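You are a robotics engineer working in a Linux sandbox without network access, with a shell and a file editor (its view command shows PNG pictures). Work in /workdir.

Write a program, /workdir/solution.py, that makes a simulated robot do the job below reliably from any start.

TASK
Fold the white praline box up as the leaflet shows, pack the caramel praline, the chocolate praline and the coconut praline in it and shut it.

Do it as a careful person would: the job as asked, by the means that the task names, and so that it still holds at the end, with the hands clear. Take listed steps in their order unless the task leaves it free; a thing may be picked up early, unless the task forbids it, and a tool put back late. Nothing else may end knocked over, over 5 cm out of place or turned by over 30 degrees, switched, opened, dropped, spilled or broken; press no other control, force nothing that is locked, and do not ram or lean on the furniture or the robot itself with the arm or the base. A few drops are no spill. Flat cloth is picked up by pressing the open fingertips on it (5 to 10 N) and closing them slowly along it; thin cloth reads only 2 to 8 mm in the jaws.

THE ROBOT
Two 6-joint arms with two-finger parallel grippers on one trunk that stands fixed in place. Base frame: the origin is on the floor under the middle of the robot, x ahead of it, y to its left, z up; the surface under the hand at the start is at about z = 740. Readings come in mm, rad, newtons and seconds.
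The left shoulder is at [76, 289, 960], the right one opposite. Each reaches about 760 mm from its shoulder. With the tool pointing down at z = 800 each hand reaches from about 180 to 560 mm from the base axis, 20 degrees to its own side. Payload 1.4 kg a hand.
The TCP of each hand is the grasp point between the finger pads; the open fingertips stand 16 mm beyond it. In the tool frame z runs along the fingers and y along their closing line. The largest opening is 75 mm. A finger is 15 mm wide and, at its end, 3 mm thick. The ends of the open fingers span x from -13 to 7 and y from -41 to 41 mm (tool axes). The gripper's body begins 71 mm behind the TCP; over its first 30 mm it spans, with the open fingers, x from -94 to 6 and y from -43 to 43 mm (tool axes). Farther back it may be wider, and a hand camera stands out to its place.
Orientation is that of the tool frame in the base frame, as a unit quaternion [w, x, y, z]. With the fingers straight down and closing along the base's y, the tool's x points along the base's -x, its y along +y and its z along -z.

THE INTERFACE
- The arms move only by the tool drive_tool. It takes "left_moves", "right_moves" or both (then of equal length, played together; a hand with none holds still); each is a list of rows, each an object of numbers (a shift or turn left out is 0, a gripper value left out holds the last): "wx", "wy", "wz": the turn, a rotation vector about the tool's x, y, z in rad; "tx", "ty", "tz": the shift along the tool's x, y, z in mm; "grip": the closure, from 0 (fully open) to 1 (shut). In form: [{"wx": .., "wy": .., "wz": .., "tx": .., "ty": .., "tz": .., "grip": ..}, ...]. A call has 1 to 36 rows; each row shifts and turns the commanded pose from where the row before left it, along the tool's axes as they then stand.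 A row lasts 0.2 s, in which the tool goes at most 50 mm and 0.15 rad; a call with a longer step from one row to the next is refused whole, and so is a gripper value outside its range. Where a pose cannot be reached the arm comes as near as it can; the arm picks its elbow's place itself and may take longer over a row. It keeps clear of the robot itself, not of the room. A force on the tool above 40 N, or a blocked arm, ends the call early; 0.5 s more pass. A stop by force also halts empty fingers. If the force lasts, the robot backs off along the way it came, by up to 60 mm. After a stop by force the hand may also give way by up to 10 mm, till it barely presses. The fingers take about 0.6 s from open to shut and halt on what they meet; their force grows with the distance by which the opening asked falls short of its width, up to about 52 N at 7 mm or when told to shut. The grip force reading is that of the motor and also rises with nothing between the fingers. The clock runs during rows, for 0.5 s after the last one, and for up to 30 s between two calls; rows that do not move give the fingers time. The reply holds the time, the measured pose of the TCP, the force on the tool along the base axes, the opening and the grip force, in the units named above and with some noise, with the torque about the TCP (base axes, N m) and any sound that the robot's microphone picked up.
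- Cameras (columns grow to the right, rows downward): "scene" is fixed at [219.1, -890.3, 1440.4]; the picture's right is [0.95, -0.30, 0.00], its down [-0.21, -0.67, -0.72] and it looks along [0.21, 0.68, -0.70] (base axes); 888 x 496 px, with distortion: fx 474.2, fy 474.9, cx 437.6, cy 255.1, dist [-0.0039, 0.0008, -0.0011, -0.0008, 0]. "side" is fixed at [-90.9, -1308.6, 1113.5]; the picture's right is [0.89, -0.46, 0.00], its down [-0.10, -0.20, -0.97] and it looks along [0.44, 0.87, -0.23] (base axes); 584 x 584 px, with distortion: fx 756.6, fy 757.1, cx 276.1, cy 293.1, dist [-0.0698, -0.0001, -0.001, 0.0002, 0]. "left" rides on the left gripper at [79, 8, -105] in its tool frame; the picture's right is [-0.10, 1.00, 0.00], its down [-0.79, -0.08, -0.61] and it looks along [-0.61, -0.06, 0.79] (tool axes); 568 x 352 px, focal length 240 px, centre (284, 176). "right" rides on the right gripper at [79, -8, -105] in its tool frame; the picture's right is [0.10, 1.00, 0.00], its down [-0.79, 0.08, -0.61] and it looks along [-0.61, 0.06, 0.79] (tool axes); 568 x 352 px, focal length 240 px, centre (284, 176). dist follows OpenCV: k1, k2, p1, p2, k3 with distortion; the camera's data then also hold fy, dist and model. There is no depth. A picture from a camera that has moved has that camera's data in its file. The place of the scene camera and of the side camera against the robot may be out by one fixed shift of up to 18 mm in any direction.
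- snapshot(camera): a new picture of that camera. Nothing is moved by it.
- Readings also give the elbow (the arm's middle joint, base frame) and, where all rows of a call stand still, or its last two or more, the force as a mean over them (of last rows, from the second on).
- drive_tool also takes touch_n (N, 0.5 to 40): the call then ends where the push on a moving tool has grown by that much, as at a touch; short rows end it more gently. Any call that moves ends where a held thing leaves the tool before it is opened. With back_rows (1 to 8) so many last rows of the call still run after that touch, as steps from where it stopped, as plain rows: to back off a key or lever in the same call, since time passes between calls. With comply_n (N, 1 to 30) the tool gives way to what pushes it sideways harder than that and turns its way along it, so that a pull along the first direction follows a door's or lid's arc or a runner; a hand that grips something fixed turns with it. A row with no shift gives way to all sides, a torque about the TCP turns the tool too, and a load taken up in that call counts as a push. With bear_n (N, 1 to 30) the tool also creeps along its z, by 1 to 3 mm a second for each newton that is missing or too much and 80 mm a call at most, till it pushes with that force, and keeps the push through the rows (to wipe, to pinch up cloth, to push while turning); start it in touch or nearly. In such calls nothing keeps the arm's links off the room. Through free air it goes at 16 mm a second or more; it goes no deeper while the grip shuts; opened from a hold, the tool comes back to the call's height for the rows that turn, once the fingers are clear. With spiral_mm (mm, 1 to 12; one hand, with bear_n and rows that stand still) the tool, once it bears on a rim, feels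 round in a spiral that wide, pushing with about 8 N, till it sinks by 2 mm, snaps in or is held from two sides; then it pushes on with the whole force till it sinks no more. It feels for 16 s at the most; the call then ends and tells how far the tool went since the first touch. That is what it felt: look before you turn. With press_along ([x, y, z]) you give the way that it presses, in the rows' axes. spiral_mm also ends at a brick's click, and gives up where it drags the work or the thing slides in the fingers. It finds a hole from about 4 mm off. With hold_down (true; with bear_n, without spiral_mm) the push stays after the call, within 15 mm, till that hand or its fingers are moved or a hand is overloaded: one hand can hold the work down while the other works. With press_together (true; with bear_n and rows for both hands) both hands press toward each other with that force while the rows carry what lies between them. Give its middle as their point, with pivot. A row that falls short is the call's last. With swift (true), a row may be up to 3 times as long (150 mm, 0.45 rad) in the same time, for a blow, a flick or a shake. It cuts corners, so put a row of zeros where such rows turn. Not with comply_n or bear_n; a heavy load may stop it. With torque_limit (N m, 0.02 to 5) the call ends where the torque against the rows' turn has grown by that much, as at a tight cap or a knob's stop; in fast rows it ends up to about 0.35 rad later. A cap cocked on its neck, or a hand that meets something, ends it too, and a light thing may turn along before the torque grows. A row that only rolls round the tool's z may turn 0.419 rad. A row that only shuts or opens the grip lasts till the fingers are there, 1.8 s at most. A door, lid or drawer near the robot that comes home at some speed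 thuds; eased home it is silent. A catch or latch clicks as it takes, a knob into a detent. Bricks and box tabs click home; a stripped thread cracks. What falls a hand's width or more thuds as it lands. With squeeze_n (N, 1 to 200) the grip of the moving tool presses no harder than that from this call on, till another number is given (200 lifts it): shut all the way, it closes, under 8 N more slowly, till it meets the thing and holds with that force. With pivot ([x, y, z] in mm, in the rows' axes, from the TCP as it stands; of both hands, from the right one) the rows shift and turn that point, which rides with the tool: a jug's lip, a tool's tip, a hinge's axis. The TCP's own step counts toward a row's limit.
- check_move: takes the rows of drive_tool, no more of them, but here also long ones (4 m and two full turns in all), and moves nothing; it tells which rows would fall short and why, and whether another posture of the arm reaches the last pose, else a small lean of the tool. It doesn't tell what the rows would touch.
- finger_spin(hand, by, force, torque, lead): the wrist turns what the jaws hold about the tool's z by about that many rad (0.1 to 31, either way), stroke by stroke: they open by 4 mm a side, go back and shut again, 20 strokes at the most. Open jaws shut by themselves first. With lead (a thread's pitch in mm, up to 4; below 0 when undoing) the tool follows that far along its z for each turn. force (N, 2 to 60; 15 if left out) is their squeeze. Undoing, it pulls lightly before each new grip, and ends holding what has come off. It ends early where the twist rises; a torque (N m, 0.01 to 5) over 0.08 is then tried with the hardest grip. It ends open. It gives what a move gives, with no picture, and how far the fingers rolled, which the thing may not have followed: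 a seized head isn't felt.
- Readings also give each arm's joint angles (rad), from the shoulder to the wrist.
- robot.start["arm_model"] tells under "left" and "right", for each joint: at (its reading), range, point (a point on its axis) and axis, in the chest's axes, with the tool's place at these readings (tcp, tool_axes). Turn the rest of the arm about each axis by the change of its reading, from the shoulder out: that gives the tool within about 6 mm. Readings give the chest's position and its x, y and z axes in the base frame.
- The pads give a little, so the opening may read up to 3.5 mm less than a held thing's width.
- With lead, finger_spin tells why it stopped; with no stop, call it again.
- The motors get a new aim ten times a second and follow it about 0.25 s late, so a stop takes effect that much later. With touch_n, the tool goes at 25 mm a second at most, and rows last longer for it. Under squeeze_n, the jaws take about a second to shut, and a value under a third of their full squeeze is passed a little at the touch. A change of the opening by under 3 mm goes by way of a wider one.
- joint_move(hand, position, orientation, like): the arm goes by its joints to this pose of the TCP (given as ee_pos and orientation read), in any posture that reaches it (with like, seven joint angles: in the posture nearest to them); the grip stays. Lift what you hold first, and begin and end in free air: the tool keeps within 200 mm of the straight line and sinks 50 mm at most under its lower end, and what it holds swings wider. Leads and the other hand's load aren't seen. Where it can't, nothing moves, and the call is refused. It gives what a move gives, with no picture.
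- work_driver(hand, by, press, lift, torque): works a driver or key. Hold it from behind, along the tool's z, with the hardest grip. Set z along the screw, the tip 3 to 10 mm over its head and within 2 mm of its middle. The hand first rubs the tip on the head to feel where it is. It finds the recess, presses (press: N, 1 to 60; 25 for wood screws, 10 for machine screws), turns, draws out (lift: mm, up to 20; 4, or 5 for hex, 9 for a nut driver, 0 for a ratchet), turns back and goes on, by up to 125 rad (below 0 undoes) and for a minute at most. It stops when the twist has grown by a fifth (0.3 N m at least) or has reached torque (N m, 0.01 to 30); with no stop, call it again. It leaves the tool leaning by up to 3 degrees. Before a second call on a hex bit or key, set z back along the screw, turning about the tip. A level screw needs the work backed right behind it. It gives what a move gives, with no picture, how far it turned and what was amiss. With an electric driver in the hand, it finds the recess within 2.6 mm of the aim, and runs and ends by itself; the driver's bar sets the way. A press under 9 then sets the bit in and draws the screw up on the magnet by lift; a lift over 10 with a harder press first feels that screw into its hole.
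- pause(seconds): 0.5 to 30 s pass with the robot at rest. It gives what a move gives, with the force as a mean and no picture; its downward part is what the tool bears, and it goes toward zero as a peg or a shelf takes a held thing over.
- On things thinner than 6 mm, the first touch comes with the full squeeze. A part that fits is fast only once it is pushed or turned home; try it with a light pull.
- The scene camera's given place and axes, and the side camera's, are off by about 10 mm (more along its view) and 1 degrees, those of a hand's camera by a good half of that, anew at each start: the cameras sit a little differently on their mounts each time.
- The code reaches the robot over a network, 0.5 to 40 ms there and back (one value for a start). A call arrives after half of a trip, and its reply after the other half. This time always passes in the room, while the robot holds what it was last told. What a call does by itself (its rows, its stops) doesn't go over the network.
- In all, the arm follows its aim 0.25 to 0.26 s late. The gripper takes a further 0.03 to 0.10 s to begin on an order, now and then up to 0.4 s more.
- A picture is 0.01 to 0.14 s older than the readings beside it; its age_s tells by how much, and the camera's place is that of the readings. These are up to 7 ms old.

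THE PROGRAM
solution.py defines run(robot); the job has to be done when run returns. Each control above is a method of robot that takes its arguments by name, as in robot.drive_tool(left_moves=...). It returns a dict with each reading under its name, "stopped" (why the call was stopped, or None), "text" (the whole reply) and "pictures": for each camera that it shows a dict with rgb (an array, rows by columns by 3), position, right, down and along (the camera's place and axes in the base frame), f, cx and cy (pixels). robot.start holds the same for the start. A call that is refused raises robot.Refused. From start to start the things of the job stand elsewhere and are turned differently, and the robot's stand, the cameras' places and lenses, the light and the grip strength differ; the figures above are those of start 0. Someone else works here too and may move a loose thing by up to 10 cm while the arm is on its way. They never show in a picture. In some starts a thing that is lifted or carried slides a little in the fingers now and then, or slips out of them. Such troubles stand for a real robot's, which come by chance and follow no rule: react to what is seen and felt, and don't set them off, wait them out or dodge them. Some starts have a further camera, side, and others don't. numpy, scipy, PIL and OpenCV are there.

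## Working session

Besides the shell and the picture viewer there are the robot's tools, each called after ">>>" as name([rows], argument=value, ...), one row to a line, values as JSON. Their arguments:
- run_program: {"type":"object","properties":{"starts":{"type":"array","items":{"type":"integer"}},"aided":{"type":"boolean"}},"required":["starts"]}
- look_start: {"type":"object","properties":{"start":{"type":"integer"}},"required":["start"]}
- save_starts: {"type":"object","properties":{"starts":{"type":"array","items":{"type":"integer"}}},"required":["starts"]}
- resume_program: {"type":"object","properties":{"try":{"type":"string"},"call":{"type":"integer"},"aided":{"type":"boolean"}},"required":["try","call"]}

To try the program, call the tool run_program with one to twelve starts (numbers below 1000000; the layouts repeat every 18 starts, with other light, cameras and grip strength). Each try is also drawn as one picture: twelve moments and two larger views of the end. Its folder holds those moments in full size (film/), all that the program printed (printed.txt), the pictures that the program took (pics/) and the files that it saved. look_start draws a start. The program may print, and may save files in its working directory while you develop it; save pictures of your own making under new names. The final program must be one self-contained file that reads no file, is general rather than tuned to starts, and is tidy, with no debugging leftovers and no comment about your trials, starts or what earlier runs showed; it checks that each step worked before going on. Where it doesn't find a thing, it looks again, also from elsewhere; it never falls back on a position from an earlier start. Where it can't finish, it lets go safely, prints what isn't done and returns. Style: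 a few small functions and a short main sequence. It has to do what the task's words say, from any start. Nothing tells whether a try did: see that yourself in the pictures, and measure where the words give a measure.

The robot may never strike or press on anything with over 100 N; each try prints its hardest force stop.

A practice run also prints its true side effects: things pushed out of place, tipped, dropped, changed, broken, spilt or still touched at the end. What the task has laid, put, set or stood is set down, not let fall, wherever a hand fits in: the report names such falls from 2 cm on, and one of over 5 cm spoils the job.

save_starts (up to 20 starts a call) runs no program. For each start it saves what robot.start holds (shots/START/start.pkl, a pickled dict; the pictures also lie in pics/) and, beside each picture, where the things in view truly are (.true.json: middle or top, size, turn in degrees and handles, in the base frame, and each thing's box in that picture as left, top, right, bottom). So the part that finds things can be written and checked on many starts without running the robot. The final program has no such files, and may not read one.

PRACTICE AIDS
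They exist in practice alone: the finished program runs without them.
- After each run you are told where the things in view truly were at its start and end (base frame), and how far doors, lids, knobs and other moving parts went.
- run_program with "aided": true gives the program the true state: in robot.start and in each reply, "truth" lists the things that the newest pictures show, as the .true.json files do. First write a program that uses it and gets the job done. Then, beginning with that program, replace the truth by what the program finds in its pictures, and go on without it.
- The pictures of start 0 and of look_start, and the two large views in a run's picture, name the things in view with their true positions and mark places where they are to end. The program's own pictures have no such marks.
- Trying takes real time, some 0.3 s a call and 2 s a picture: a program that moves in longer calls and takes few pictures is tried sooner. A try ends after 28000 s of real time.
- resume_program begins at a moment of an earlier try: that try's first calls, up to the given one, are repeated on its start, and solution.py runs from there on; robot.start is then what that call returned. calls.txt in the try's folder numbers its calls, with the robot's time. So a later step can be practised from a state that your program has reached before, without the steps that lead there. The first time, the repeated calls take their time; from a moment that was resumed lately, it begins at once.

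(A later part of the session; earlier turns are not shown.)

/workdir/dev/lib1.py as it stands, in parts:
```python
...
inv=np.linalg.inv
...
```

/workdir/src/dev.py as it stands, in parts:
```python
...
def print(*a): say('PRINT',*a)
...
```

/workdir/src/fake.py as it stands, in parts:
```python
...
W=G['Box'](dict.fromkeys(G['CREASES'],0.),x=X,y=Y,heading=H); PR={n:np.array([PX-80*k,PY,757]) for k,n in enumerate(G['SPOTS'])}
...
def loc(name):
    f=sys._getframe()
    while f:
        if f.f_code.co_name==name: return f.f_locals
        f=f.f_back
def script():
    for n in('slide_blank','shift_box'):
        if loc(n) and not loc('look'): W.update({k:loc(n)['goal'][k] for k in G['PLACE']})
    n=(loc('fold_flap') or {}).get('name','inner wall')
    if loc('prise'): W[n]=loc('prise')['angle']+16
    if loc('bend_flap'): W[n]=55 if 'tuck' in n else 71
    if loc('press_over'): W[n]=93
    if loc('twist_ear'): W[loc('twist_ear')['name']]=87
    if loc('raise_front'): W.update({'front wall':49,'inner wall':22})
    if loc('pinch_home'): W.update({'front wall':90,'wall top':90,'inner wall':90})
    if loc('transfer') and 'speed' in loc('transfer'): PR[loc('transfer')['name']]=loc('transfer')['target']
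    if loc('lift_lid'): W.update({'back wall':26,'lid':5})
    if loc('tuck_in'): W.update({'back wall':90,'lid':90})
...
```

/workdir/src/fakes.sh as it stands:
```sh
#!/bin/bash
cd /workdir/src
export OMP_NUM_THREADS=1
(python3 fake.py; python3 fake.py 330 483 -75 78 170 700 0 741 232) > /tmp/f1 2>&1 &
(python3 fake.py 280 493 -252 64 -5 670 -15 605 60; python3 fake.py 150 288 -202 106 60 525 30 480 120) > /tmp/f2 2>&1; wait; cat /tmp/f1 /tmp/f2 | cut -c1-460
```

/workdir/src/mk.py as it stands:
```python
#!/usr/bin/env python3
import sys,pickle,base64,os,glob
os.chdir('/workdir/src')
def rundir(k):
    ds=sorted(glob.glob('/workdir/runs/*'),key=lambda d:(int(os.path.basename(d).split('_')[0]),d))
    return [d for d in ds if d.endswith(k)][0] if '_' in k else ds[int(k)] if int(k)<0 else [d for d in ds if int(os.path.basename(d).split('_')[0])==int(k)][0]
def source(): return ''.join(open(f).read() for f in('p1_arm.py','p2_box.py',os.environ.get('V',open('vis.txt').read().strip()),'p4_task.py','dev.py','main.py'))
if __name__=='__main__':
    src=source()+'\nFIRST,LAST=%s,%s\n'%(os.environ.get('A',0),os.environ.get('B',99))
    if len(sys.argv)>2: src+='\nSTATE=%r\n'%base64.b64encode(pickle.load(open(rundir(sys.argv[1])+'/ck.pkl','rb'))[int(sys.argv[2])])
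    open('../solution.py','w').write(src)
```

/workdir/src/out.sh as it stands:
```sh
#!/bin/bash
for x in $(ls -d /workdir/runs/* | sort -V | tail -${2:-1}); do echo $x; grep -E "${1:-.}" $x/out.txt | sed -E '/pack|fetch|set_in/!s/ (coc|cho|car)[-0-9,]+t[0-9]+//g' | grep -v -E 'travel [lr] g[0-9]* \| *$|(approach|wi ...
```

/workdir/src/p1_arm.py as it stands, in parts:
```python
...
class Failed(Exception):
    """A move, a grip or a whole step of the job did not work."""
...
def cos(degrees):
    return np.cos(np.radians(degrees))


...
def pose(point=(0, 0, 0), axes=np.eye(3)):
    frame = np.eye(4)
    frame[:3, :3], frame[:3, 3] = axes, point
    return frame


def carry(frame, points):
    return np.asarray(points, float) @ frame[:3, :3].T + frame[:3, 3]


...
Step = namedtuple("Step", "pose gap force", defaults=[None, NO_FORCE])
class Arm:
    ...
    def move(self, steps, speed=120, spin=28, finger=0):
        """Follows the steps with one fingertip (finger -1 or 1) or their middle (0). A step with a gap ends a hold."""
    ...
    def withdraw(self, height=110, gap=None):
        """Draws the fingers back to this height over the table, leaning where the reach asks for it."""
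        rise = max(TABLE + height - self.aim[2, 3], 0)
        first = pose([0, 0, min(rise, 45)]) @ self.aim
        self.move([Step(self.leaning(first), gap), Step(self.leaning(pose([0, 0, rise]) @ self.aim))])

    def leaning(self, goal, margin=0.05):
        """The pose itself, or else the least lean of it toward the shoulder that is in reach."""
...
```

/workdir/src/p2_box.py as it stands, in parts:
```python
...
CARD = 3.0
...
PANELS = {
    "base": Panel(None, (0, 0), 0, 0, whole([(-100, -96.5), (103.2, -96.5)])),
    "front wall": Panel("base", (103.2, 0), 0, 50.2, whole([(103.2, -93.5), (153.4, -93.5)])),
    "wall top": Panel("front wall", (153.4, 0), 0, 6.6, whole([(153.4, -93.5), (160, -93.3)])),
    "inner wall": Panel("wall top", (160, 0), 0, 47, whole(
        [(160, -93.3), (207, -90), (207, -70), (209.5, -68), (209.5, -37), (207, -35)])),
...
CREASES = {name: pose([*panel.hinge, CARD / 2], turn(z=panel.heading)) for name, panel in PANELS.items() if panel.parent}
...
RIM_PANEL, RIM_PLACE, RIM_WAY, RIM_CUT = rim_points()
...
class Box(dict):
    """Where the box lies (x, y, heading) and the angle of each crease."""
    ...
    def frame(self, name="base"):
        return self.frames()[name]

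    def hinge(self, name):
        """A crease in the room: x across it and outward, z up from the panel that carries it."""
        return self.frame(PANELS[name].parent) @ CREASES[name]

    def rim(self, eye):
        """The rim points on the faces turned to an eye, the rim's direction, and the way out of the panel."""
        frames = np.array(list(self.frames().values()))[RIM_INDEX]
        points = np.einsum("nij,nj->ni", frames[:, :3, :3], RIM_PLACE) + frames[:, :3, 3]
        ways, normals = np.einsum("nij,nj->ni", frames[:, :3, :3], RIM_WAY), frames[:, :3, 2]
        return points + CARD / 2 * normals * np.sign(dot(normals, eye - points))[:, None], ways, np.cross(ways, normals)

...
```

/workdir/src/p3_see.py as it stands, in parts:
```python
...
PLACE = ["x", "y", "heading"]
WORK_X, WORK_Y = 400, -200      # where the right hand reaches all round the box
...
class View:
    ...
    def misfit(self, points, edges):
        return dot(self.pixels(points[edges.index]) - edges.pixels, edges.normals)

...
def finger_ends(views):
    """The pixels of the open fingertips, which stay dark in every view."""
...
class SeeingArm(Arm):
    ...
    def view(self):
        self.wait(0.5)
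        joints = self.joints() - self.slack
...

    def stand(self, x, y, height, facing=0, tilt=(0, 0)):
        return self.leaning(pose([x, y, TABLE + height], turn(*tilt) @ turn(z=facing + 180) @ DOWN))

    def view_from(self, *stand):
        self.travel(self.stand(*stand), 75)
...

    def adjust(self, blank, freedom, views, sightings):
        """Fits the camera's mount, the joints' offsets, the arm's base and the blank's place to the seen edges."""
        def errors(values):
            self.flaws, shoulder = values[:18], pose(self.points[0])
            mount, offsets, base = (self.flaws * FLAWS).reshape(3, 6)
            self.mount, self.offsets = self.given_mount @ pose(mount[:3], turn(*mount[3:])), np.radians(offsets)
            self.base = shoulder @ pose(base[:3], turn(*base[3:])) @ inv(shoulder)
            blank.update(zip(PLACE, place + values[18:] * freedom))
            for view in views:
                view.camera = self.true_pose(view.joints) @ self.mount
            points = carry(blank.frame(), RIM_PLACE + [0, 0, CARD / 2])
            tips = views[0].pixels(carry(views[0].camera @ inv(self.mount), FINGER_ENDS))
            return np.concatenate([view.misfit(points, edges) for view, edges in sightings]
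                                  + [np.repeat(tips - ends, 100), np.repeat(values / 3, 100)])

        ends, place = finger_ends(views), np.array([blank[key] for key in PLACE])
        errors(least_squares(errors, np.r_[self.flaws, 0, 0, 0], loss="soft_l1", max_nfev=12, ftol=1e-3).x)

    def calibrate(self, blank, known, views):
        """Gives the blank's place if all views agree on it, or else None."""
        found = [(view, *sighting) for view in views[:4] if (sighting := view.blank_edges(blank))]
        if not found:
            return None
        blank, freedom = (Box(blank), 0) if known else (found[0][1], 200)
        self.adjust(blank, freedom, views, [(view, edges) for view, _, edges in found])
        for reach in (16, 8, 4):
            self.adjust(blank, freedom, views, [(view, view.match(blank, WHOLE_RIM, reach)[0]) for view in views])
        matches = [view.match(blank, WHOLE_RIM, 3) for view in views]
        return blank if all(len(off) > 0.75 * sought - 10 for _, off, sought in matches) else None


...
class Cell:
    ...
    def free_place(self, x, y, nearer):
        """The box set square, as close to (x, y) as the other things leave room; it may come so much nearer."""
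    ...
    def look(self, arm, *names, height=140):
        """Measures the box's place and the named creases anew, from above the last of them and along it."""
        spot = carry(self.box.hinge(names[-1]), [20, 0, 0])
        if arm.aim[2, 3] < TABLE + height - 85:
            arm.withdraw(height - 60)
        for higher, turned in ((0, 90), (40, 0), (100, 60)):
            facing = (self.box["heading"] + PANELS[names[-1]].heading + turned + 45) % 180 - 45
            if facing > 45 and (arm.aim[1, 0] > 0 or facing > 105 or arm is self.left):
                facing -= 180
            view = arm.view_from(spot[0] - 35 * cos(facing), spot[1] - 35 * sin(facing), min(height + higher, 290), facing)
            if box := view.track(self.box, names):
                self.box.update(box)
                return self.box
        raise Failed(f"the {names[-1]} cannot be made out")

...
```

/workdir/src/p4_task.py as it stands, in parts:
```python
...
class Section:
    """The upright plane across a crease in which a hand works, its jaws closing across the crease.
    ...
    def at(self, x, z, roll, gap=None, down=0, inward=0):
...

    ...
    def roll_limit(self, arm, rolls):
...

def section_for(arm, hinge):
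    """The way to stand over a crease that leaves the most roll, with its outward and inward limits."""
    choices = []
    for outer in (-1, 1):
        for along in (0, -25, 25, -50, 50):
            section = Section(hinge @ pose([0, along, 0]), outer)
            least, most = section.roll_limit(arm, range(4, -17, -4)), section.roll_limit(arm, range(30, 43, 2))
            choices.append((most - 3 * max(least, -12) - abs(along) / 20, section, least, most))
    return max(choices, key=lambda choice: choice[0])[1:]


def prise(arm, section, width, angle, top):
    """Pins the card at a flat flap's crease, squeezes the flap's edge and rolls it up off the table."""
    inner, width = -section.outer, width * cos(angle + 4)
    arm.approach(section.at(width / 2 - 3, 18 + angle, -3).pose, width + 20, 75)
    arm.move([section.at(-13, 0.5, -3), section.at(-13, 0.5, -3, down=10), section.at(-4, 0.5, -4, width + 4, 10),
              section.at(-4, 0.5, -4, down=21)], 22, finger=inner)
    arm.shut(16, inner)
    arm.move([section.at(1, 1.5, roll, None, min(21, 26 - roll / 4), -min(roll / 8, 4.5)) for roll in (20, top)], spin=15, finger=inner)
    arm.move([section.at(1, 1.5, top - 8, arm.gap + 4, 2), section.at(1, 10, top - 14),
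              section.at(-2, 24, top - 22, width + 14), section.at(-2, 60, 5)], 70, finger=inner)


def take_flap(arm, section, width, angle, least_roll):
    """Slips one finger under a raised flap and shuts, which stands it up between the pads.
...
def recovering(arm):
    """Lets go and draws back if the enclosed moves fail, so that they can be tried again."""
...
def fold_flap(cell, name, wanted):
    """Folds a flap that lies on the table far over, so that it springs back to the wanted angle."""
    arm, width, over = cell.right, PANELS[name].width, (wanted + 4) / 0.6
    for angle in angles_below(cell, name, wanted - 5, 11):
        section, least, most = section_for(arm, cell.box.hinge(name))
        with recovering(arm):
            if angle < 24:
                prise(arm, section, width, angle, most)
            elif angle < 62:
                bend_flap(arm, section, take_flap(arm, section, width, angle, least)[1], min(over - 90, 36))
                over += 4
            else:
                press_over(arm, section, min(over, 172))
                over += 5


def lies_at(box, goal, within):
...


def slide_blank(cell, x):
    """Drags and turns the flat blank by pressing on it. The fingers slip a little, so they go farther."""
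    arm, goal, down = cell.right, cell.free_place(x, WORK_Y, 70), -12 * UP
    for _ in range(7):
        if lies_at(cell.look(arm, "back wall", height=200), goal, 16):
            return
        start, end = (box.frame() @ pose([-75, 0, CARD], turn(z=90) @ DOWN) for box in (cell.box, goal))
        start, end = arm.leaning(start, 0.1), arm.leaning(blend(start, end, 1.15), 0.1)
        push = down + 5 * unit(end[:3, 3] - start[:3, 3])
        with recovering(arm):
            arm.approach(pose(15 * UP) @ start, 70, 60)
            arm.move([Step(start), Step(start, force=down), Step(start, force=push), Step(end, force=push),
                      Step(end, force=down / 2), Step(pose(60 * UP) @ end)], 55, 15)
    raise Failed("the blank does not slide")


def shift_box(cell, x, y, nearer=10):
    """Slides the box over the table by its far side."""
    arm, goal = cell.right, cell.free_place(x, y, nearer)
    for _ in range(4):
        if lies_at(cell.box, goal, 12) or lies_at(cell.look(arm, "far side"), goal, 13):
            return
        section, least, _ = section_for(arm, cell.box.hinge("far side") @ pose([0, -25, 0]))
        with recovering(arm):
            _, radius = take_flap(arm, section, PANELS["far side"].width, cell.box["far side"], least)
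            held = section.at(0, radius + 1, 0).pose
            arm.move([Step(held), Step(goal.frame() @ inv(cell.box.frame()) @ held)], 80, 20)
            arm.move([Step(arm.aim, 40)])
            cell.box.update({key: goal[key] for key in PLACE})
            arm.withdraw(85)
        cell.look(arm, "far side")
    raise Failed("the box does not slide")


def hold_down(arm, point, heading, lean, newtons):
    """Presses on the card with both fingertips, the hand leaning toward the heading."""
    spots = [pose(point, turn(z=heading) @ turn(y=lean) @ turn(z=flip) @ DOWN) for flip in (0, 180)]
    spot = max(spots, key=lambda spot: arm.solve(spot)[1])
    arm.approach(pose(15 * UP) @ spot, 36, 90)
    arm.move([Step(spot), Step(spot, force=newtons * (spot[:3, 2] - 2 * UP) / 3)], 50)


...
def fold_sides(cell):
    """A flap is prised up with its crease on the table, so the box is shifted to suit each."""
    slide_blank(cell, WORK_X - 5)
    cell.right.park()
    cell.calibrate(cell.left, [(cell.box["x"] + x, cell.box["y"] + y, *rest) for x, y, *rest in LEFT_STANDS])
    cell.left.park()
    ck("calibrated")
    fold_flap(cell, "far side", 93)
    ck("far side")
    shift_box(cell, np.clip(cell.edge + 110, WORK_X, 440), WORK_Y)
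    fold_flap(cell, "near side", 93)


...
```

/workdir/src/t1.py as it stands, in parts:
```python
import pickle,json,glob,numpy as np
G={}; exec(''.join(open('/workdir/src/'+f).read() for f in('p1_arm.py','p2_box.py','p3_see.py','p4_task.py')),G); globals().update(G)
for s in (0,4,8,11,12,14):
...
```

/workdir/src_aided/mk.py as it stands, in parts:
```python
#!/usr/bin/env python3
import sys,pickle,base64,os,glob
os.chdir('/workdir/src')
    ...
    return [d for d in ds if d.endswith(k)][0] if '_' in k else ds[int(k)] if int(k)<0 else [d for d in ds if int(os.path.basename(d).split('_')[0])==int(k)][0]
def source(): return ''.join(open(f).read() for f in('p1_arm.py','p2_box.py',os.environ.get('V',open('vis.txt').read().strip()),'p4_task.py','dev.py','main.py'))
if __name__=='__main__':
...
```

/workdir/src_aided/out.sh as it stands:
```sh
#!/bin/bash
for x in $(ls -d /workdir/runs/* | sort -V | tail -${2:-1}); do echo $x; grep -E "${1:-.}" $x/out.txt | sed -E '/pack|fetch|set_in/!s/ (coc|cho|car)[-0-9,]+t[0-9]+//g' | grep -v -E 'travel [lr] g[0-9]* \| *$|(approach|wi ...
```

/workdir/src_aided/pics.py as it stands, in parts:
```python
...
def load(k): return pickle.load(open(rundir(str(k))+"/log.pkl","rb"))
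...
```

```bash
cd /workdir/src; cat > ed.py <<'E'
def sub(f,a,b,n=1):
    s=open('/workdir/src/'+f).read(); assert s.count(a)>=1,(f,a); assert n!=1 or s.count(a)==1,(f,a,s.count(a)); open('/workdir/src/'+f,'w').write(s.replace(a,b))
def cut(f,a,b,new):
    s=open('/workdir/src/'+f).read(); i=s.index(a); j=s.index(b,i+1); open('/workdir/src/'+f,'w').write(s[:i]+new+s[j:])
E
python3 - <<'E'
from ed import *
f='p4_task.py'
cut(f,'def section_for','def prise','''Stance = namedtuple("Stance", "merit section least_roll most_roll")


def stance_for(arm, hinge):
    """The way to stand over a crease that leaves the hand the most roll, outward and inward."""
    stances = []
    for lean, along, outer in product((0, -10, 10), (0, -25, 25, -50, 50), (-1, 1)):
        section, awkward = Section(hinge @ pose([0, along, 0]), outer, lean), abs(along) / 20 + abs(lean) / 2
        if all(stance.merit < -awkward for stance in stances):
            least, most = section.roll_limit(arm, range(8, -17, -4)), section.roll_limit(arm, range(18, 43, 3))
            stances.append(Stance(most - 42 - 3 * max(least + 12, 0) - awkward, section, least, most))
    return max(stances, key=lambda stance: stance.merit)


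def handiest_side(cell, least_angle):
    return max((name for name in ("far side", "near side") if cell.box[name] > least_angle),
               key=lambda name: stance_for(cell.right, cell.box.hinge(name)).merit, default="far side")


''')
sub(f,'section, least, most = section_for(arm, cell.box.hinge(name))','_, section, least, most = stance_for(arm, cell.box.hinge(name))')
cut(f,'def slide_blank','def hold_down','''def shift_box(cell, x, y, nearer=10):
    """Slides the box over the table by a raised side."""
    arm, box, goal = cell.right, cell.box, cell.free_place(x, y, nearer)
    for _ in range(5):
        side = handiest_side(cell, 20)
        if lies_at(box, goal, 12) or lies_at(cell.look(arm, side), goal, 13):
            return
        _, section, least, _ = stance_for(arm, box.hinge(side))
        with recovering(arm):
            _, radius = take_flap(arm, section, PANELS[side].width, box[side], least)
            held = section.at(0, radius + 1, 0).pose
            arm.move([Step(held), Step(arm.leaning(goal.frame() @ inv(box.frame()) @ held, 0.01))], 80, 20)
            arm.move([Step(arm.aim, 40)])
            box.update({key: goal[key] for key in PLACE})
            arm.withdraw(85)
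        cell.look(arm, side)
    raise Failed("the box does not slide")


''')
sub(f,'''    slide_blank(cell, WORK_X - 5)
''','''    fold_flap(cell, handiest_side(cell, -90), 29)
    shift_box(cell, WORK_X - 5, WORK_Y, 70)
''')
f='p3_see.py'
sub(f,'def adjust(self, blank, freedom, views, sightings):','def adjust(self, blank, keys, views, sightings):')
sub(f,"the arm's base and the blank's place to the seen edges","the arm's base and these values of the blank to the seen edges")
sub(f,'blank.update(zip(PLACE, place + values[18:] * freedom))','blank.update(zip(keys, before + values[18:] * 200))')
sub(f,'''            points = carry(blank.frame(), RIM_PLACE + [0, 0, CARD / 2])
''','')
sub(f,'[view.misfit(points, edges) for view, edges in sightings]','[view.misfit(blank.rim(view.camera[:3, 3])[0], edges) for view, edges in sightings]')
sub(f,'ends, place = finger_ends(views), np.array([blank[key] for key in PLACE])','ends, before = finger_ends(views), np.array([blank[key] for key in keys])')
sub(f,'np.r_[self.flaws, 0, 0, 0]','np.r_[self.flaws, 0 * before]')
sub(f,'blank, freedom = (Box(blank), 0) if known else (found[0][1], 200)','blank, keys = (Box(blank), [name for name in CREASES if blank[name] > 5]) if known else (found[0][1], PLACE)')
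sub(f,'self.adjust(blank, freedom,','self.adjust(blank, keys,',2)
sub('fake.py',"for n in('slide_blank','shift_box'):\n        if loc(n) and not loc('look'): W","for n in('shift_box',):\n        if loc(n) and not loc('look') and 'held' in loc(n): W[loc(n)['side']]=max(W[loc(n)['side']],52); W")
E
./mk.py; time ./fakes.sh
```

```text
== ck 587 end t=935 cpu 13
clearance [(24, ['twist_ear', 'move'], [-94.0, 55.0, -120.0], [100.0, 22.0, -105.0], [[310.0, -0.0, 719.0], [464.0, -79.0, 773.0]]), (45, ['roll_over', 'follow'], [-74.0, -55.0, -90.0], [-94.0, -55.0, -90.0], [[358.0, -41.0, 760.0], [366.0, -185.0, 718.0]]), (48, ['tuck_in', 'move'], [0.0, -25.0, 0.0], [0.0, 25.0, 0.0], [[403.0, -47.0, 837.0], [402.0, -137.0, 833.0]])]
EXC Failed: the right hand cannot reach [294. -95. 880.] ['run:1289', 'main:1296', 'fold_front:1022', 'shift_box:874', 'look:693', 'view_from:599', 'stand:596', 'leaning:274']
== ck 298 end t=458 cpu 11
clearance [(25, ['twist_ear', 'move'], [-94.0, 55.0, -120.0], [100.0, 22.0, -105.0], [[329.0, -1.0, 718.0], [483.0, -80.0, 773.0]])]
== ck 587 end t=932 cpu 15
clearance [(19, ['twist_ear', 'move'], [-94.0, 55.0, -120.0], [100.0, -22.0, -105.0], [[324.0, -43.0, 714.0], [476.0, -114.0, 772.0]]), (45, ['roll_over', 'follow'], [-54.0, -55.0, -90.0], [100.0, -22.0, -105.0], [[365.0, -156.0, 761.0], [374.0, -305.0, 708.0]]), (50, ['tuck_in', 'move'], [0.0, -25.0, 0.0], [0.0, 25.0, 0.0], [[418.0, -57.0, 837.0], [402.0, -147.0, 833.0]])]
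== ck 632 end t=985 cpu 12
clearance [(25, ['twist_ear', 'move'], [-94.0, -55.0, -120.0], [-94.0, -55.0, -90.0], [[410.0, -4.0, 712.0], [296.0, -58.0, 768.0]]), (45, ['roll_over', 'follow'], [-74.0, -55.0, -90.0], [100.0, 22.0, -105.0], [[298.0, -81.0, 760.0], [346.0, -233.0, 712.0]]), (52, ['tuck_in', 'move'], [-45.0, -40.0, -45.0], [0.0, 25.0, 0.0], [[368.0, -47.0, 836.0], [404.0, -140.0, 861.0]])]
real	0m27.384s
user	0m49.912s
sys	0m0.423s
```

```bash
cd /workdir/src; python3 - <<'E'
from ed import *
f='p4_task.py'
cut(f,'def handiest_side','def prise','')
sub(f,'side = handiest_side(cell, 20)','side = "near side" if box["near side"] > 20 and (box["far side"] < 20 or box["x"] > 465) else "far side"')
sub(f,'fold_flap(cell, handiest_side(cell, -90), 29)','fold_flap(cell, max(("far side", "near side"), key=lambda side: stance_for(cell.right, cell.box.hinge(side)).merit), 29)')
f='p3_see.py'
sub(f,'''tilt=(0, 0)):
        return''','''tilt=(0, 0)):
        ahead = np.degrees(np.arctan2(y - self.points[0, 1], x - self.points[0, 0]))
        facing = np.clip(facing, ahead - 110, ahead + 110)
        return''')
E
./mk.py; time ./fakes.sh | cut -c1-200
```

```text
== ck 587 end t=935 cpu 6
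clearance [(24, ['twist_ear', 'move'], [-94.0, 55.0, -120.0], [100.0, 22.0, -105.0], [[310.0, -0.0, 719.0], [464.0, -79.0, 773.0]]), (45, ['roll_over', 'follow'], [-74.0, -55.0, -90.0], [-94.0, -55.0,
== ck 645 end t=1005 cpu 12
clearance [(25, ['twist_ear', 'move'], [-94.0, 55.0, -120.0], [100.0, 22.0, -105.0], [[329.0, -1.0, 718.0], [483.0, -80.0, 773.0]]), (45, ['roll_over', 'follow'], [-74.0, -55.0, -90.0], [-94.0, -55.0,
== ck 587 end t=932 cpu 7
clearance [(19, ['twist_ear', 'move'], [-94.0, 55.0, -120.0], [100.0, -22.0, -105.0], [[324.0, -43.0, 714.0], [476.0, -114.0, 772.0]]), (45, ['roll_over', 'follow'], [-54.0, -55.0, -90.0], [100.0, -22
== ck 632 end t=985 cpu 6
clearance [(25, ['twist_ear', 'move'], [-94.0, -55.0, -120.0], [-94.0, -55.0, -90.0], [[410.0, -4.0, 712.0], [296.0, -58.0, 768.0]]), (45, ['roll_over', 'follow'], [-74.0, -55.0, -90.0], [100.0, 22.0,
real	0m18.196s
user	0m30.907s
sys	0m0.165s
```

>>> run_program(starts=[0,2,4,6], aided=true)

```text
start 0: the program ran to its end; ended at 184 s after 139 calls; force stops 0; side effects: none; picture: runs/065_start0/film.png
truly, at the start (base frame, mm): white praline box middle [493.0, -252.0, 741.0], turned 154.0 degrees; caramel praline middle [463.0, 53.0, 758.0], turned -160.0 degrees; white praline box inside top [493.0, -253.0, 743.0], turned 154.0 degrees; chocolate praline middle [436.0, 128.0, 758.0], turned -120.0 degrees; coconut praline middle [408.0, 203.0, 758.0], turned -80.0 degrees; praline board middle [436.0, 128.0, 745.0], turned 20.0 degrees; white praline box right front ear middle [440.0, -84.0, 741.0], turned to -0.0 degrees (shut 90.0, open 0.0); white praline box right side middle [384.0, -199.0, 741.0], turned to 0.0 degrees (shut 90.0, open 0.0); white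 praline box right back ear middle [329.0, -313.0, 741.0], turned to 0.0 degrees (shut 90.0, open 0.0); white praline box inner wall middle [573.0, -87.0, 741.0], turned to 0.0 degrees (shut 90.0, open 0.0); white praline box wall top middle [561.0, -112.0, 741.0], turned to -0.0 degrees (shut 90.0, open 0.0); white praline box front wall middle [549.0, -138.0, 741.0], turned to -0.0 degrees (shut 90.0, open 0.0); white praline box back wall middle [438.0, -366.0, 741.0], turned to -0.0 degrees (shut 90.0, open 0.0); white praline box right lid wing middle [283.0, -430.0, 741.0], turned to 0.0 degrees (shut 90.0, open 0.0); white praline box lid middle [385.0, -475.0, 741.0], turned to 0.0 degrees (shut 90.0, open 0.0); white praline box left side middle [603.0, -305.0, 741.0], turned to 0.0 degrees (shut 90.0, open 0.0)
truly, at the end (base frame, mm): white praline box middle [413.0, -225.0, 741.0], turned 179.0 degrees; caramel praline middle [463.0, 53.0, 758.0], turned -160.0 degrees; white praline box inside top [413.0, -227.0, 743.0], turned 179.0 degrees; chocolate praline middle [436.0, 128.0, 758.0], turned -120.0 degrees; coconut praline middle [408.0, 203.0, 758.0], turned -80.0 degrees; white praline box right side middle [300.0, -224.0, 760.0], turned to 48.5 degrees (shut 90.0, open 0.0); white praline box right front ear middle [301.0, -96.0, 760.0], turned to 0.2 degrees (shut 90.0, open 0.0); white praline box right back ear middle [299.0, -350.0, 760.0], turned to 0.3 degrees (shut 90.0, open 0.0); white praline box front wall middle [414.0, -98.0, 742.0], turned to 0.2 degrees (shut 90.0, open 0.0); white praline box wall top middle [414.0, -70.0, 742.0], turned to -0.0 degrees (shut 90.0, open 0.0); white praline box inner wall middle [415.0, -42.0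, 742.0], turned to -0.0 degrees (shut 90.0, open 0.0); white praline box back wall middle [412.0, -352.0, 741.0], turned to -0.0 degrees (shut 90.0, open 0.0); white praline box left side middle [535.0, -226.0, 742.0], turned to 0.7 degrees (shut 90.0, open 0.0); white praline box left front ear middle [536.0, -99.0, 742.0], turned to 0.3 degrees (shut 90.0, open 0.0); praline board middle [436.0, 128.0, 745.0], turned 20.0 degrees; white praline box right lid wing middle [299.0, -476.0, 742.0], turned to 0.1 degrees (shut 90.0, open 0.0)
truly, parts that move: white praline box right front ear turns from 90 (shut) to 0 (open) degrees: -0 at the start, -0 to 0.3 on the way, 0.2 at the end; white praline box right side turns from 90 (shut) to 0 (open) degrees: 0 at the start, 0 to 88 on the way, 48.5 at the end; white praline box right back ear turns from 90 (shut) to 0 (open) degrees: 0 at the start, 0 to 0.4 on the way, 0.3 at the end; white praline box inner wall turns from 90 (shut) to 0 (open) degrees: 0 at the start, 0 to 0 on the way, -0 at the end; white praline box wall top turns from 90 (shut) to 0 (open) degrees: -0 at the start, -0 to -0 on the way, -0 at the end; white praline box front wall turns from 90 (shut) to 0 (open) degrees: -0 at the start, -0 to 0.3 on the way, 0.2 at the end; white praline box back wall turns from 90 (shut) to 0 (open) degrees: -0 at the start, -0.6 to 0.6 on the way, -0 at the end; white praline box right lid wing turns from 90 (shut) to 0 (open) degrees: 0 at the start, 0 to 0.1 on the way, 0.1 at the end

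start 2: the program ran to its end; ended at 163 s after 129 calls; force stops 0; side effects: none; picture: runs/065_start2/film.png
truly, at the start (base frame, mm): white praline box middle [312.0, -199.0, 741.0], turned 152.0 degrees; caramel praline middle [481.0, 121.0, 758.0], turned -88.0 degrees; white praline box inside top [312.0, -200.0, 743.0], turned 152.0 degrees; chocolate praline middle [401.0, 118.0, 758.0], turned -48.0 degrees; coconut praline middle [321.0, 115.0, 758.0], turned -8.0 degrees; praline board middle [401.0, 118.0, 745.0], turned 92.0 degrees; white praline box right front ear middle [265.0, -29.0, 741.0], turned to -0.0 degrees (shut 90.0, open 0.0); white praline box inner wall middle [398.0, -37.0, 741.0], turned to 0.0 degrees (shut 90.0, open 0.0); white praline box wall top middle [385.0, -62.0, 741.0], turned to -0.0 degrees (shut 90.0, open 0.0); white praline box front wall middle [372.0, -87.0, 741.0], turned to -0.0 degrees (shut 90.0, open 0.0); white praline box right side middle [205.0, -141.0, 741.0], turned to 0.0 degrees (shut 90.0, open 0.0); white praline box left side middle [420.0, -256.0, 741.0], turned to 0.0 degrees (shut 90.0, open 0.0); white praline box back wall middle [253.0, -310.0, 741.0], turned to -0.0 degrees (shut 90.0, open 0.0); white praline box left front ear middle [480.0, -143.0, 741.0], turned to -0.0 degrees (shut 90.0, open 0.0); white praline box left back ear middle [360.0, -367.0, 741.0], turned to 0.0 degrees (shut 90.0, open 0.0); red napkin middle [551.0, 310.0, 753.0], its own corners [[619.0, 294.0, 741.0], [626.0, 374.0, 751.0], [450.0, 289.0, 741.0], [558.0, 210.0, 742.0]], 35% lying open
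truly, at the end (base frame, mm): white praline box middle [354.0, -207.0, 742.0], turned -178.0 degrees; caramel praline middle [481.0, 121.0, 758.0], turned -88.0 degrees; white praline box inside top [354.0, -208.0, 743.0], turned -178.0 degrees; chocolate praline middle [401.0, 118.0, 758.0], turned -48.0 degrees; coconut praline middle [321.0, 115.0, 758.0], turned -8.0 degrees; white praline box left side middle [466.0, -203.0, 761.0], turned to 49.3 degrees (shut 90.0, open 0.0); white praline box left back ear middle [470.0, -329.0, 761.0], turned to 0.1 degrees (shut 90.0, open 0.0); praline box leaflet middle [637.0, -177.0, 873.0], turned -88.0 degrees; white praline box left front ear middle [462.0, -75.0, 760.0], turned to 0.0 degrees (shut 90.0, open 0.0); white praline box back wall middle [358.0, -333.0, 742.0], turned to -0.1 degrees (shut 90.0, open 0.0); white praline box front wall middle [350.0, -80.0, 742.0], turned to 0.2 degrees (shut 90.0, open 0.0); white praline box left lid wing middle [473.0, -454.0, 742.0], turned to 0.1 degrees (shut 90.0, open 0.0); white praline box wall top middle [349.0, -51.0, 742.0], turned to -0.0 degrees (shut 90.0, open 0.0); white praline box lid middle [362.0, -455.0, 741.0], turned to 0.1 degrees (shut 90.0, open 0.0); white praline box right side middle [232.0, -210.0, 742.0], turned to 0.7 degrees (shut 90.0, open 0.0); white praline box inner wall middle [348.0, -24.0, 742.0], turned to -0.0 degrees (shut 90.0, open 0.0)
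truly, parts that move: white praline box right front ear turns from 90 (shut) to 0 (open) degrees: -0 at the start, -0 to 0.6 on the way, 0.6 at the end; white praline box inner wall turns from 90 (shut) to 0 (open) degrees: 0 at the start, 0 to 0 on the way, -0 at the end; white praline box wall top turns from 90 (shut) to 0 (open) degrees: -0 at the start, -0 to -0 on the way, -0 at the end; white praline box front wall turns from 90 (shut) to 0 (open) degrees: -0 at the start, -0 to 0.6 on the way, 0.2 at the end; white praline box right side turns from 90 (shut) to 0 (open) degrees: 0 at the start, 0 to 0.7 on the way, 0.7 at the end; white praline box left side turns from 90 (shut) to 0 (open) degrees: 0 at the start, 0 to 88.8 on the way, 49.3 at the end; white praline box back wall turns from 90 (shut) to 0 (open) degrees: -0 at the start, -0.6 to 0.1 on the way, -0.1 at the end; white praline box left front ear turns from 90 (shut) to 0 (open) degrees: -0 at the start, -0 to -0 on the way, 0 at the end

start 4: the program ran to its end; ended at 183 s after 139 calls; force stops 0; side effects: none; picture: runs/065_start4/film.png
truly, at the start (base frame, mm): white praline box middle [483.0, -75.0, 741.0], turned 168.0 degrees; caramel praline middle [741.0, 232.0, 758.0], turned -86.0 degrees; white praline box inside top [483.0, -76.0, 743.0], turned 168.0 degrees; chocolate praline middle [662.0, 227.0, 758.0], turned -46.0 degrees; coconut praline middle [582.0, 222.0, 758.0], turned -6.0 degrees; white praline box right side middle [364.0, -49.0, 741.0], turned to 0.0 degrees (shut 90.0, open 0.0); white praline box right back ear middle [338.0, -172.0, 741.0], turned to 0.0 degrees (shut 90.0, open 0.0); white praline box right front ear middle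 [391.0, 76.0, 741.0], turned to -0.0 degrees (shut 90.0, open 0.0); white praline box inner wall middle [522.0, 104.0, 741.0], turned to 0.0 degrees (shut 90.0, open 0.0); white praline box wall top middle [516.0, 77.0, 741.0], turned to -0.0 degrees (shut 90.0, open 0.0); white praline box back wall middle [456.0, -198.0, 741.0], turned to -0.0 degrees (shut 90.0, open 0.0); white praline box front wall middle [510.0, 49.0, 741.0], turned to -0.0 degrees (shut 90.0, open 0.0); white praline box right lid wing middle [321.0, -297.0, 741.0], turned to 0.0 degrees (shut 90.0, open 0.0); white praline box lid middle [431.0, -317.0, 741.0], turned to -0.0 degrees (shut 90.0, open 0.0); praline board middle [662.0, 227.0, 745.0], turned 94.0 degrees; white praline box left side middle [602.0, -100.0, 741.0], turned to 0.0 degrees (shut 90.0, open 0.0)
truly, at the end (base frame, mm): white praline box middle [412.0, -195.0, 742.0], turned -180.0 degrees; caramel praline middle [741.0, 232.0, 758.0], turned -86.0 degrees; white praline box inside top [412.0, -197.0, 743.0], turned -180.0 degrees; chocolate praline middle [662.0, 227.0, 758.0], turned -46.0 degrees; coconut praline middle [582.0, 222.0, 758.0], turned -6.0 degrees; white praline box right side middle [299.0, -196.0, 760.0], turned to 48.6 degrees (shut 90.0, open 0.0); white praline box right front ear middle [299.0, -68.0, 760.0], turned to -0.0 degrees (shut 90.0, open 0.0); white praline box right back ear middle [300.0, -322.0, 760.0], turned to 0.1 degrees (shut 90.0, open 0.0); white praline box front wall middle [412.0, -68.0, 742.0], turned to 0.1 degrees (shut 90.0, open 0.0); white praline box wall top middle [412.0, -40.0, 742.0], turned to -0.0 degrees (shut 90.0, open 0.0); white praline box inner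 wall middle [411.0, -12.0, 742.0], turned to -0.0 degrees (shut 90.0, open 0.0); white praline box back wall middle [413.0, -322.0, 742.0], turned to -0.0 degrees (shut 90.0, open 0.0); white praline box left side middle [534.0, -194.0, 742.0], turned to 0.8 degrees (shut 90.0, open 0.0); white praline box left front ear middle [533.0, -67.0, 742.0], turned to 0.2 degrees (shut 90.0, open 0.0); white praline box right lid wing middle [302.0, -447.0, 742.0], turned to 0.0 degrees (shut 90.0, open 0.0); white praline box left back ear middle [535.0, -320.0, 742.0], turned to 0.5 degrees (shut 90.0, open 0.0)
truly, parts that move: white praline box right side turns from 90 (shut) to 0 (open) degrees: 0 at the start, 0 to 86.7 on the way, 48.6 at the end; white praline box right back ear turns from 90 (shut) to 0 (open) degrees: 0 at the start, 0 to 0.1 on the way, 0.1 at the end; white praline box right front ear turns from 90 (shut) to 0 (open) degrees: -0 at the start, -0 to -0 on the way, -0 at the end; white praline box inner wall turns from 90 (shut) to 0 (open) degrees: 0 at the start, 0 to 0 on the way, -0 at the end; white praline box wall top turns from 90 (shut) to 0 (open) degrees: -0 at the start, -0 to -0 on the way, -0 at the end; white praline box back wall turns from 90 (shut) to 0 (open) degrees: -0 at the start, -0.5 to 0.6 on the way, -0 at the end; white praline box front wall turns from 90 (shut) to 0 (open) degrees: -0 at the start, -0 to 0.3 on the way, 0.1 at the end; white praline box right lid wing turns from 90 (shut) to 0 (open) degrees: 0 at the start, 0 to 0 on the way, 0 at the end

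start 6: the program ran to its end; ended at 156 s after 129 calls; force stops 0; side effects: none; picture: runs/065_start6/film.png
truly, at the start (base frame, mm): white praline box middle [424.0, -199.0, 741.0], turned 153.0 degrees; caramel praline middle [424.0, 173.0, 758.0], turned -51.0 degrees; white praline box inside top [423.0, -200.0, 743.0], turned 153.0 degrees; chocolate praline middle [362.0, 123.0, 758.0], turned -11.0 degrees; coconut praline middle [300.0, 72.0, 758.0], turned 29.0 degrees; praline board middle [362.0, 123.0, 745.0], turned 129.0 degrees; white praline box right side middle [316.0, -143.0, 741.0], turned to 0.0 degrees (shut 90.0, open 0.0); white praline box right back ear middle [258.0, -255.0, 741.0], turned to 0.0 degrees (shut 90.0, open 0.0); white praline box right front ear middle [375.0, -30.0, 741.0], turned to -0.0 degrees (shut 90.0, open 0.0); white praline box back wall middle [365.0, -311.0, 741.0], turned to -0.0 degrees (shut 90.0, open 0.0); white praline box front wall middle [482.0, -86.0, 741.0], turned to -0.0 degrees (shut 90.0, open 0.0); white praline box wall top middle [495.0, -61.0, 741.0], turned to -0.0 degrees (shut 90.0, open 0.0); white praline box right lid wing middle [209.0, -371.0, 741.0], turned to 0.0 degrees (shut 90.0, open 0.0); white praline box inner wall middle [508.0, -36.0, 741.0], turned to 0.0 degrees (shut 90.0, open 0.0); white praline box left side middle [532.0, -255.0, 741.0], turned to 0.0 degrees (shut 90.0, open 0.0); white praline box lid middle [310.0, -419.0, 741.0], turned to -0.0 degrees (shut 90.0, open 0.0)
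truly, at the end (base frame, mm): white praline box middle [408.0, -213.0, 742.0], turned 180.0 degrees; caramel praline middle [424.0, 173.0, 758.0], turned -51.0 degrees; white praline box inside top [408.0, -214.0, 743.0], turned 180.0 degrees; chocolate praline middle [362.0, 123.0, 758.0], turned -11.0 degrees; coconut praline middle [300.0, 72.0, 758.0], turned 29.0 degrees; white praline box right side middle [295.0, -212.0, 760.0], turned to 48.9 degrees (shut 90.0, open 0.0); white praline box right front ear middle [295.0, -85.0, 760.0], turned to -0.0 degrees (shut 90.0, open 0.0); white praline box right back ear middle [295.0, -339.0, 760.0], turned to 0.0 degrees (shut 90.0, open 0.0); white praline box front wall middle [408.0, -86.0, 742.0], turned to 0.5 degrees (shut 90.0, open 0.0); white praline box wall top middle [408.0, -57.0, 742.0], turned to -0.0 degrees (shut 90.0, open 0.0); white praline box inner wall middle [408.0, -29.0, 742.0], turned to -0.0 degrees (shut 90.0, open 0.0); white praline box back wall middle [407.0, -339.0, 742.0], turned to -0.0 degrees (shut 90.0, open 0.0); white praline box left side middle [529.0, -213.0, 742.0], turned to 0.8 degrees (shut 90.0, open 0.0); praline board middle [362.0, 123.0, 745.0], turned 129.0 degrees; white praline box left front ear middle [529.0, -85.0, 742.0], turned to 0.5 degrees (shut 90.0, open 0.0); white praline box right lid wing middle [296.0, -464.0, 742.0], turned to 0.1 degrees (shut 90.0, open 0.0)
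truly, parts that move: white praline box right side turns from 90 (shut) to 0 (open) degrees: 0 at the start, 0 to 87.9 on the way, 48.9 at the end; white praline box right back ear turns from 90 (shut) to 0 (open) degrees: 0 at the start, 0 to 0 on the way, 0 at the end; white praline box right front ear turns from 90 (shut) to 0 (open) degrees: -0 at the start, -0 to -0 on the way, -0 at the end; white praline box back wall turns from 90 (shut) to 0 (open) degrees: -0 at the start, -0.9 to 0.6 on the way, -0 at the end; white praline box front wall turns from 90 (shut) to 0 (open) degrees: -0 at the start, -0 to 0.6 on the way, 0.5 at the end; white praline box wall top turns from 90 (shut) to 0 (open) degrees: -0 at the start, -0 to -0 on the way, -0 at the end; white praline box right lid wing turns from 90 (shut) to 0 (open) degrees: 0 at the start, 0 to 0.1 on the way, 0.1 at the end; white praline box inner wall turns from 90 (shut) to 0 (open) degrees: 0 at the start, 0 to 0 on the way, -0 at the end
```

```bash
cd /workdir/src; cat > o.sh <<'E'
#!/bin/bash
# compact: looks joined on one line
cd /workdir/src; ./out.sh 'LOOK|CAL|FREE|PRAL|PRINT|EXC|== ck' ${1:-4} | sed -E 's/ LOOK / /; s/ [0-9]s$//; s/ sh(0\.[89].|1\.00)//; s/ at / @/; s/ cpu [0-9]+//; s/\/workdir\/runs\//\n/; s/, /,/g' | tr '\n' ';' | sed 's/;;/\n/g'; echo
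E
chmod +x o.sh; ./o.sh
```

```text
;065_start0;CAL right True [3.0,3.7,-7.5,0.3,0.1,-0.2,0.1,-1.1,0.4,-1.1,-1.2,0.7,0.0,-0.0,-3.1,-0.4,-0.6,0.0] [0.91,0.12,0.93,0.96,0.99,0.91,0.87,0.89,0.95,0.99];== ck 31 stage 0 done t=25;34 NS-3(0) @0,5,0;44 NS-3(0) @0,5,0;54 NS16(14) @-1,3,0;64 NS26(25) @-1,3,0;FREE 395,-200,70 edge 276.0 -> 395,-225;67 NS25(25) @-1,5,1;79 NS46(45) @-2,1,0;82 NS46(45) @-1,1,0;94 NS46(47) @0,2,0;97 NS48(47) @-1,2,0;109 NS47(47) @0,1,1;112 NS47(47) @1,3,0;124 NS48(48) @-1,1,1;127 NS48(48) @0,3,1;139 NS48(48) @-1,1,1;EXC <run_path>.Failed: the box does not slide ['run:1286','main:1293','fold_sides:914','shift_box:872'];== ck 139 end t=184
065_start2;CAL right True [-2.4,-0.5,2.2,0.0,1.0,0.1,-0.0,-1.3,0.0,-1.8,-0.8,3.3,-0.0,-0.0,-0.4,-0.2,0.0,-0.0] [0.96,1.0,0.89,0.98,1.0,0.96,0.97,0.98,0.92,0.8];== ck 31 stage 0 done t=25;34 FS-4(0) @4,4,0;44 FS15(14) @6,4,0;54 FS27(28) @5,5,0;FREE 395,-200,70 edge 150.0 -> 375,-200;57 FS28(28) @4,4,0;69 FS44(45) @4,6,0;72 FS44(45) @4,7,0;84 FS44(47) @2,6,0;87 FS46(47) @4,7,0;99 FS46(48) @3,5,0;102 FS47(48) @4,6,1;114 FS46(49) @3,5,0;117 FS47(49) @5,6,0;129 FS47(49) @2,7,0;EXC <run_path>.Failed: the box does not slide ['run:1286','main:1293','fold_sides:914','shift_box:872'];== ck 129 end t=163
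065_start4;CAL right True [3.6,-4.2,1.8,0.1,0.2,-0.3,-0.0,0.0,-0.6,-0.5,2.1,4.5,-0.0,0.0,0.8,0.1,-0.6,-0.0] [0.91,0.88,0.96,1.0,0.97,0.95,0.97,0.85,0.94,0.93];== ck 31 stage 0 done t=24;34 NS-5(0) @3,-6,-2;44 NS-6(9) @0,-4,-1;54 NS19(21) @4,-1,-1;64 NS29(30) @3,-2,-1;FREE 395,-200,70 edge 324.0 -> 395,-200;67 NS30(30) @2,-3,-1;79 NS45(46) @2,-4,-1;82 NS45(46) @3,-5,-2;94 NS45(47) @3,-5,-2;97 NS45(47) @3,-6,-2;109 NS45(47) @5,-5,-1;112 NS45(47) @5,-6,-1;124 NS46(48) @4,-4,-1;127 NS47(48) @3,-5,-1;139 NS46(49) @5,-6,-1;EXC <run_path>.Failed: the box does not slide ['run:1286','main:1293','fold_sides:914','shift_box:872'];== ck 139 end t=183
065_start6;CAL right True [-2.2,3.1,-4.8,-0.5,-0.1,-0.7,0.0,-0.9,0.2,-1.8,1.5,-1.9,-0.0,-0.0,-0.1,-0.2,-0.4,0.0] [0.91,1.0,0.87,0.9,0.99,0.89,0.97,0.9,0.94,0.83];== ck 31 stage 0 done t=24;34 NS-10(0) @1,-5,-1;44 NS24(17) @2,-6,-1;54 NS34(30) @0,-7,-1;FREE 395,-200,70 edge 240.0 -> 395,-220;57 NS33(30) @1,-5,-1;69 NS45(45) @2,-7,0;72 NS45(45) @2,-7,0;84 NS45(46) @4,-6,0;87 NS46(46) @4,-5,0;99 NS47(48) @4,-6,-1;102 NS47(48) @5,-6,-1;114 NS49(48) @2,-6,-1;117 NS47(48) @4,-6,-1;129 NS49(49) @2,-5,-1;EXC <run_path>.Failed: the box does not slide ['run:1286','main:1293','fold_sides:914','shift_box:872'];== ck 129 end t=156;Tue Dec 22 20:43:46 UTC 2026;
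```

```bash
cd /workdir/src; cat > t1.py <<'E'
import pickle,json,glob,numpy as np
for s in range(18):
    T={}
    for f in glob.glob(f'/workdir/shots/{s}/pics/*.true.json'):
        j=json.load(open(f)); j=j if isinstance(j,list) else j.get('things',j)
        for t in j: T[t['name']]=t
    print(s,[(n[-8:],np.round(t['centre']).astype(int).tolist(),np.round(t.get('size',[])).astype(int).tolist(),round(t.get('yaw',0))) for n,t in T.items() if 'white' not in n and not n.endswith('praline') and 'board' not in n])
E
python3 t1.py; python3 - <<'E'
import cv2,glob,numpy as np
f=sorted(glob.glob('/workdir/runs/065_start2/film/*')); print(len(f),f[-1]); im=cv2.imread(f[5]); print(im.shape); cv2.imwrite('/workdir/view/a.png',cv2.resize(im,(700,int(700*im.shape[0]/im.shape[1]))))
E
```

```text
0 []
1 [('d napkin', [601, 360, 753], [], 0)]
2 [('d napkin', [551, 310, 753], [], 0)]
3 [(' leaflet', [649, -212, 873], [420, 193, 265], -77)]
4 []
5 []
6 []
7 []
8 []
9 []
10 []
11 []
12 []
13 []
14 []
15 [('d napkin', [601, 310, 753], [], 0)]
16 []
17 []
12 /workdir/runs/065_start2/film/11_163s.png
(400, 640, 3)
```

View /workdir/view/a.png

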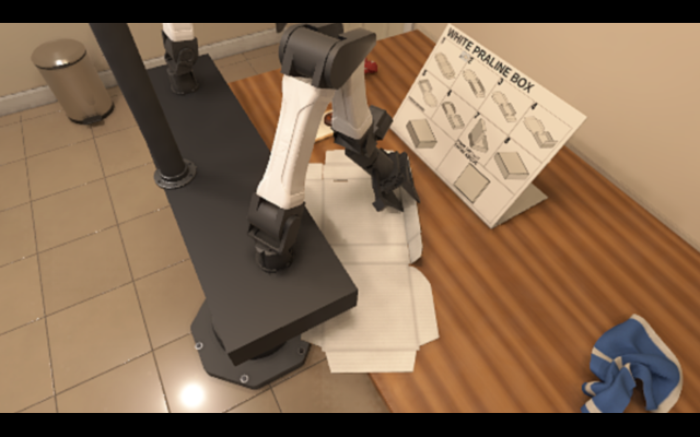

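```bash
cd /workdir/src; python3 - <<'E'
from ed import *
f='p4_task.py'
sub(f,'''            arm.move([Step(arm.aim, 40)])
            box.update({key''','''            arm.move([Step(arm.leaning(arm.aim @ pose([0, section.outer * 25 * cos(box[side] + 10), 0]), 0.01), 62)], 60)
            box.update({key''')
sub(f,'''        if lies_at(box, goal, 12) or lies_at(cell.look(arm, side), goal, 13):
            return
''','''        if lies_at(box, goal, 12) and not tried or lies_at(cell.look(arm, side), goal, 13):
            return
''')
sub(f,'''    for _ in range(5):
        side =''','''    for tried in range(6):
        side =''')
sub(f,'''        cell.look(arm, side)
    raise''','''    raise''')
f='p3_see.py'
sub(f,'carry(self.box.hinge(names[-1]), [20, 0, 0])','carry(self.box.hinge(names[-1]), [20 if self.box[names[-1]] > 40 else 65, 0, 0])')
E
./mk.py; time ./fakes.sh | cut -c1-100
```

```text
== ck 587 end t=937 cpu 9
clearance [(24, ['twist_ear', 'move'], [-94.0, 55.0, -120.0], [100.0, 22.0, -105.0], [[310.0, -0.0, 
== ck 645 end t=1009 cpu 18
clearance [(25, ['twist_ear', 'move'], [-94.0, 55.0, -120.0], [100.0, 22.0, -105.0], [[329.0, -1.0, 
== ck 587 end t=933 cpu 11
clearance [(19, ['twist_ear', 'move'], [-94.0, 55.0, -120.0], [100.0, -22.0, -105.0], [[324.0, -43.0
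== ck 632 end t=987 cpu 8
clearance [(25, ['twist_ear', 'move'], [-94.0, -55.0, -120.0], [-94.0, -55.0, -90.0], [[410.0, -4.0,
real	0m26.864s
user	0m44.956s
sys	0m0.441s
```

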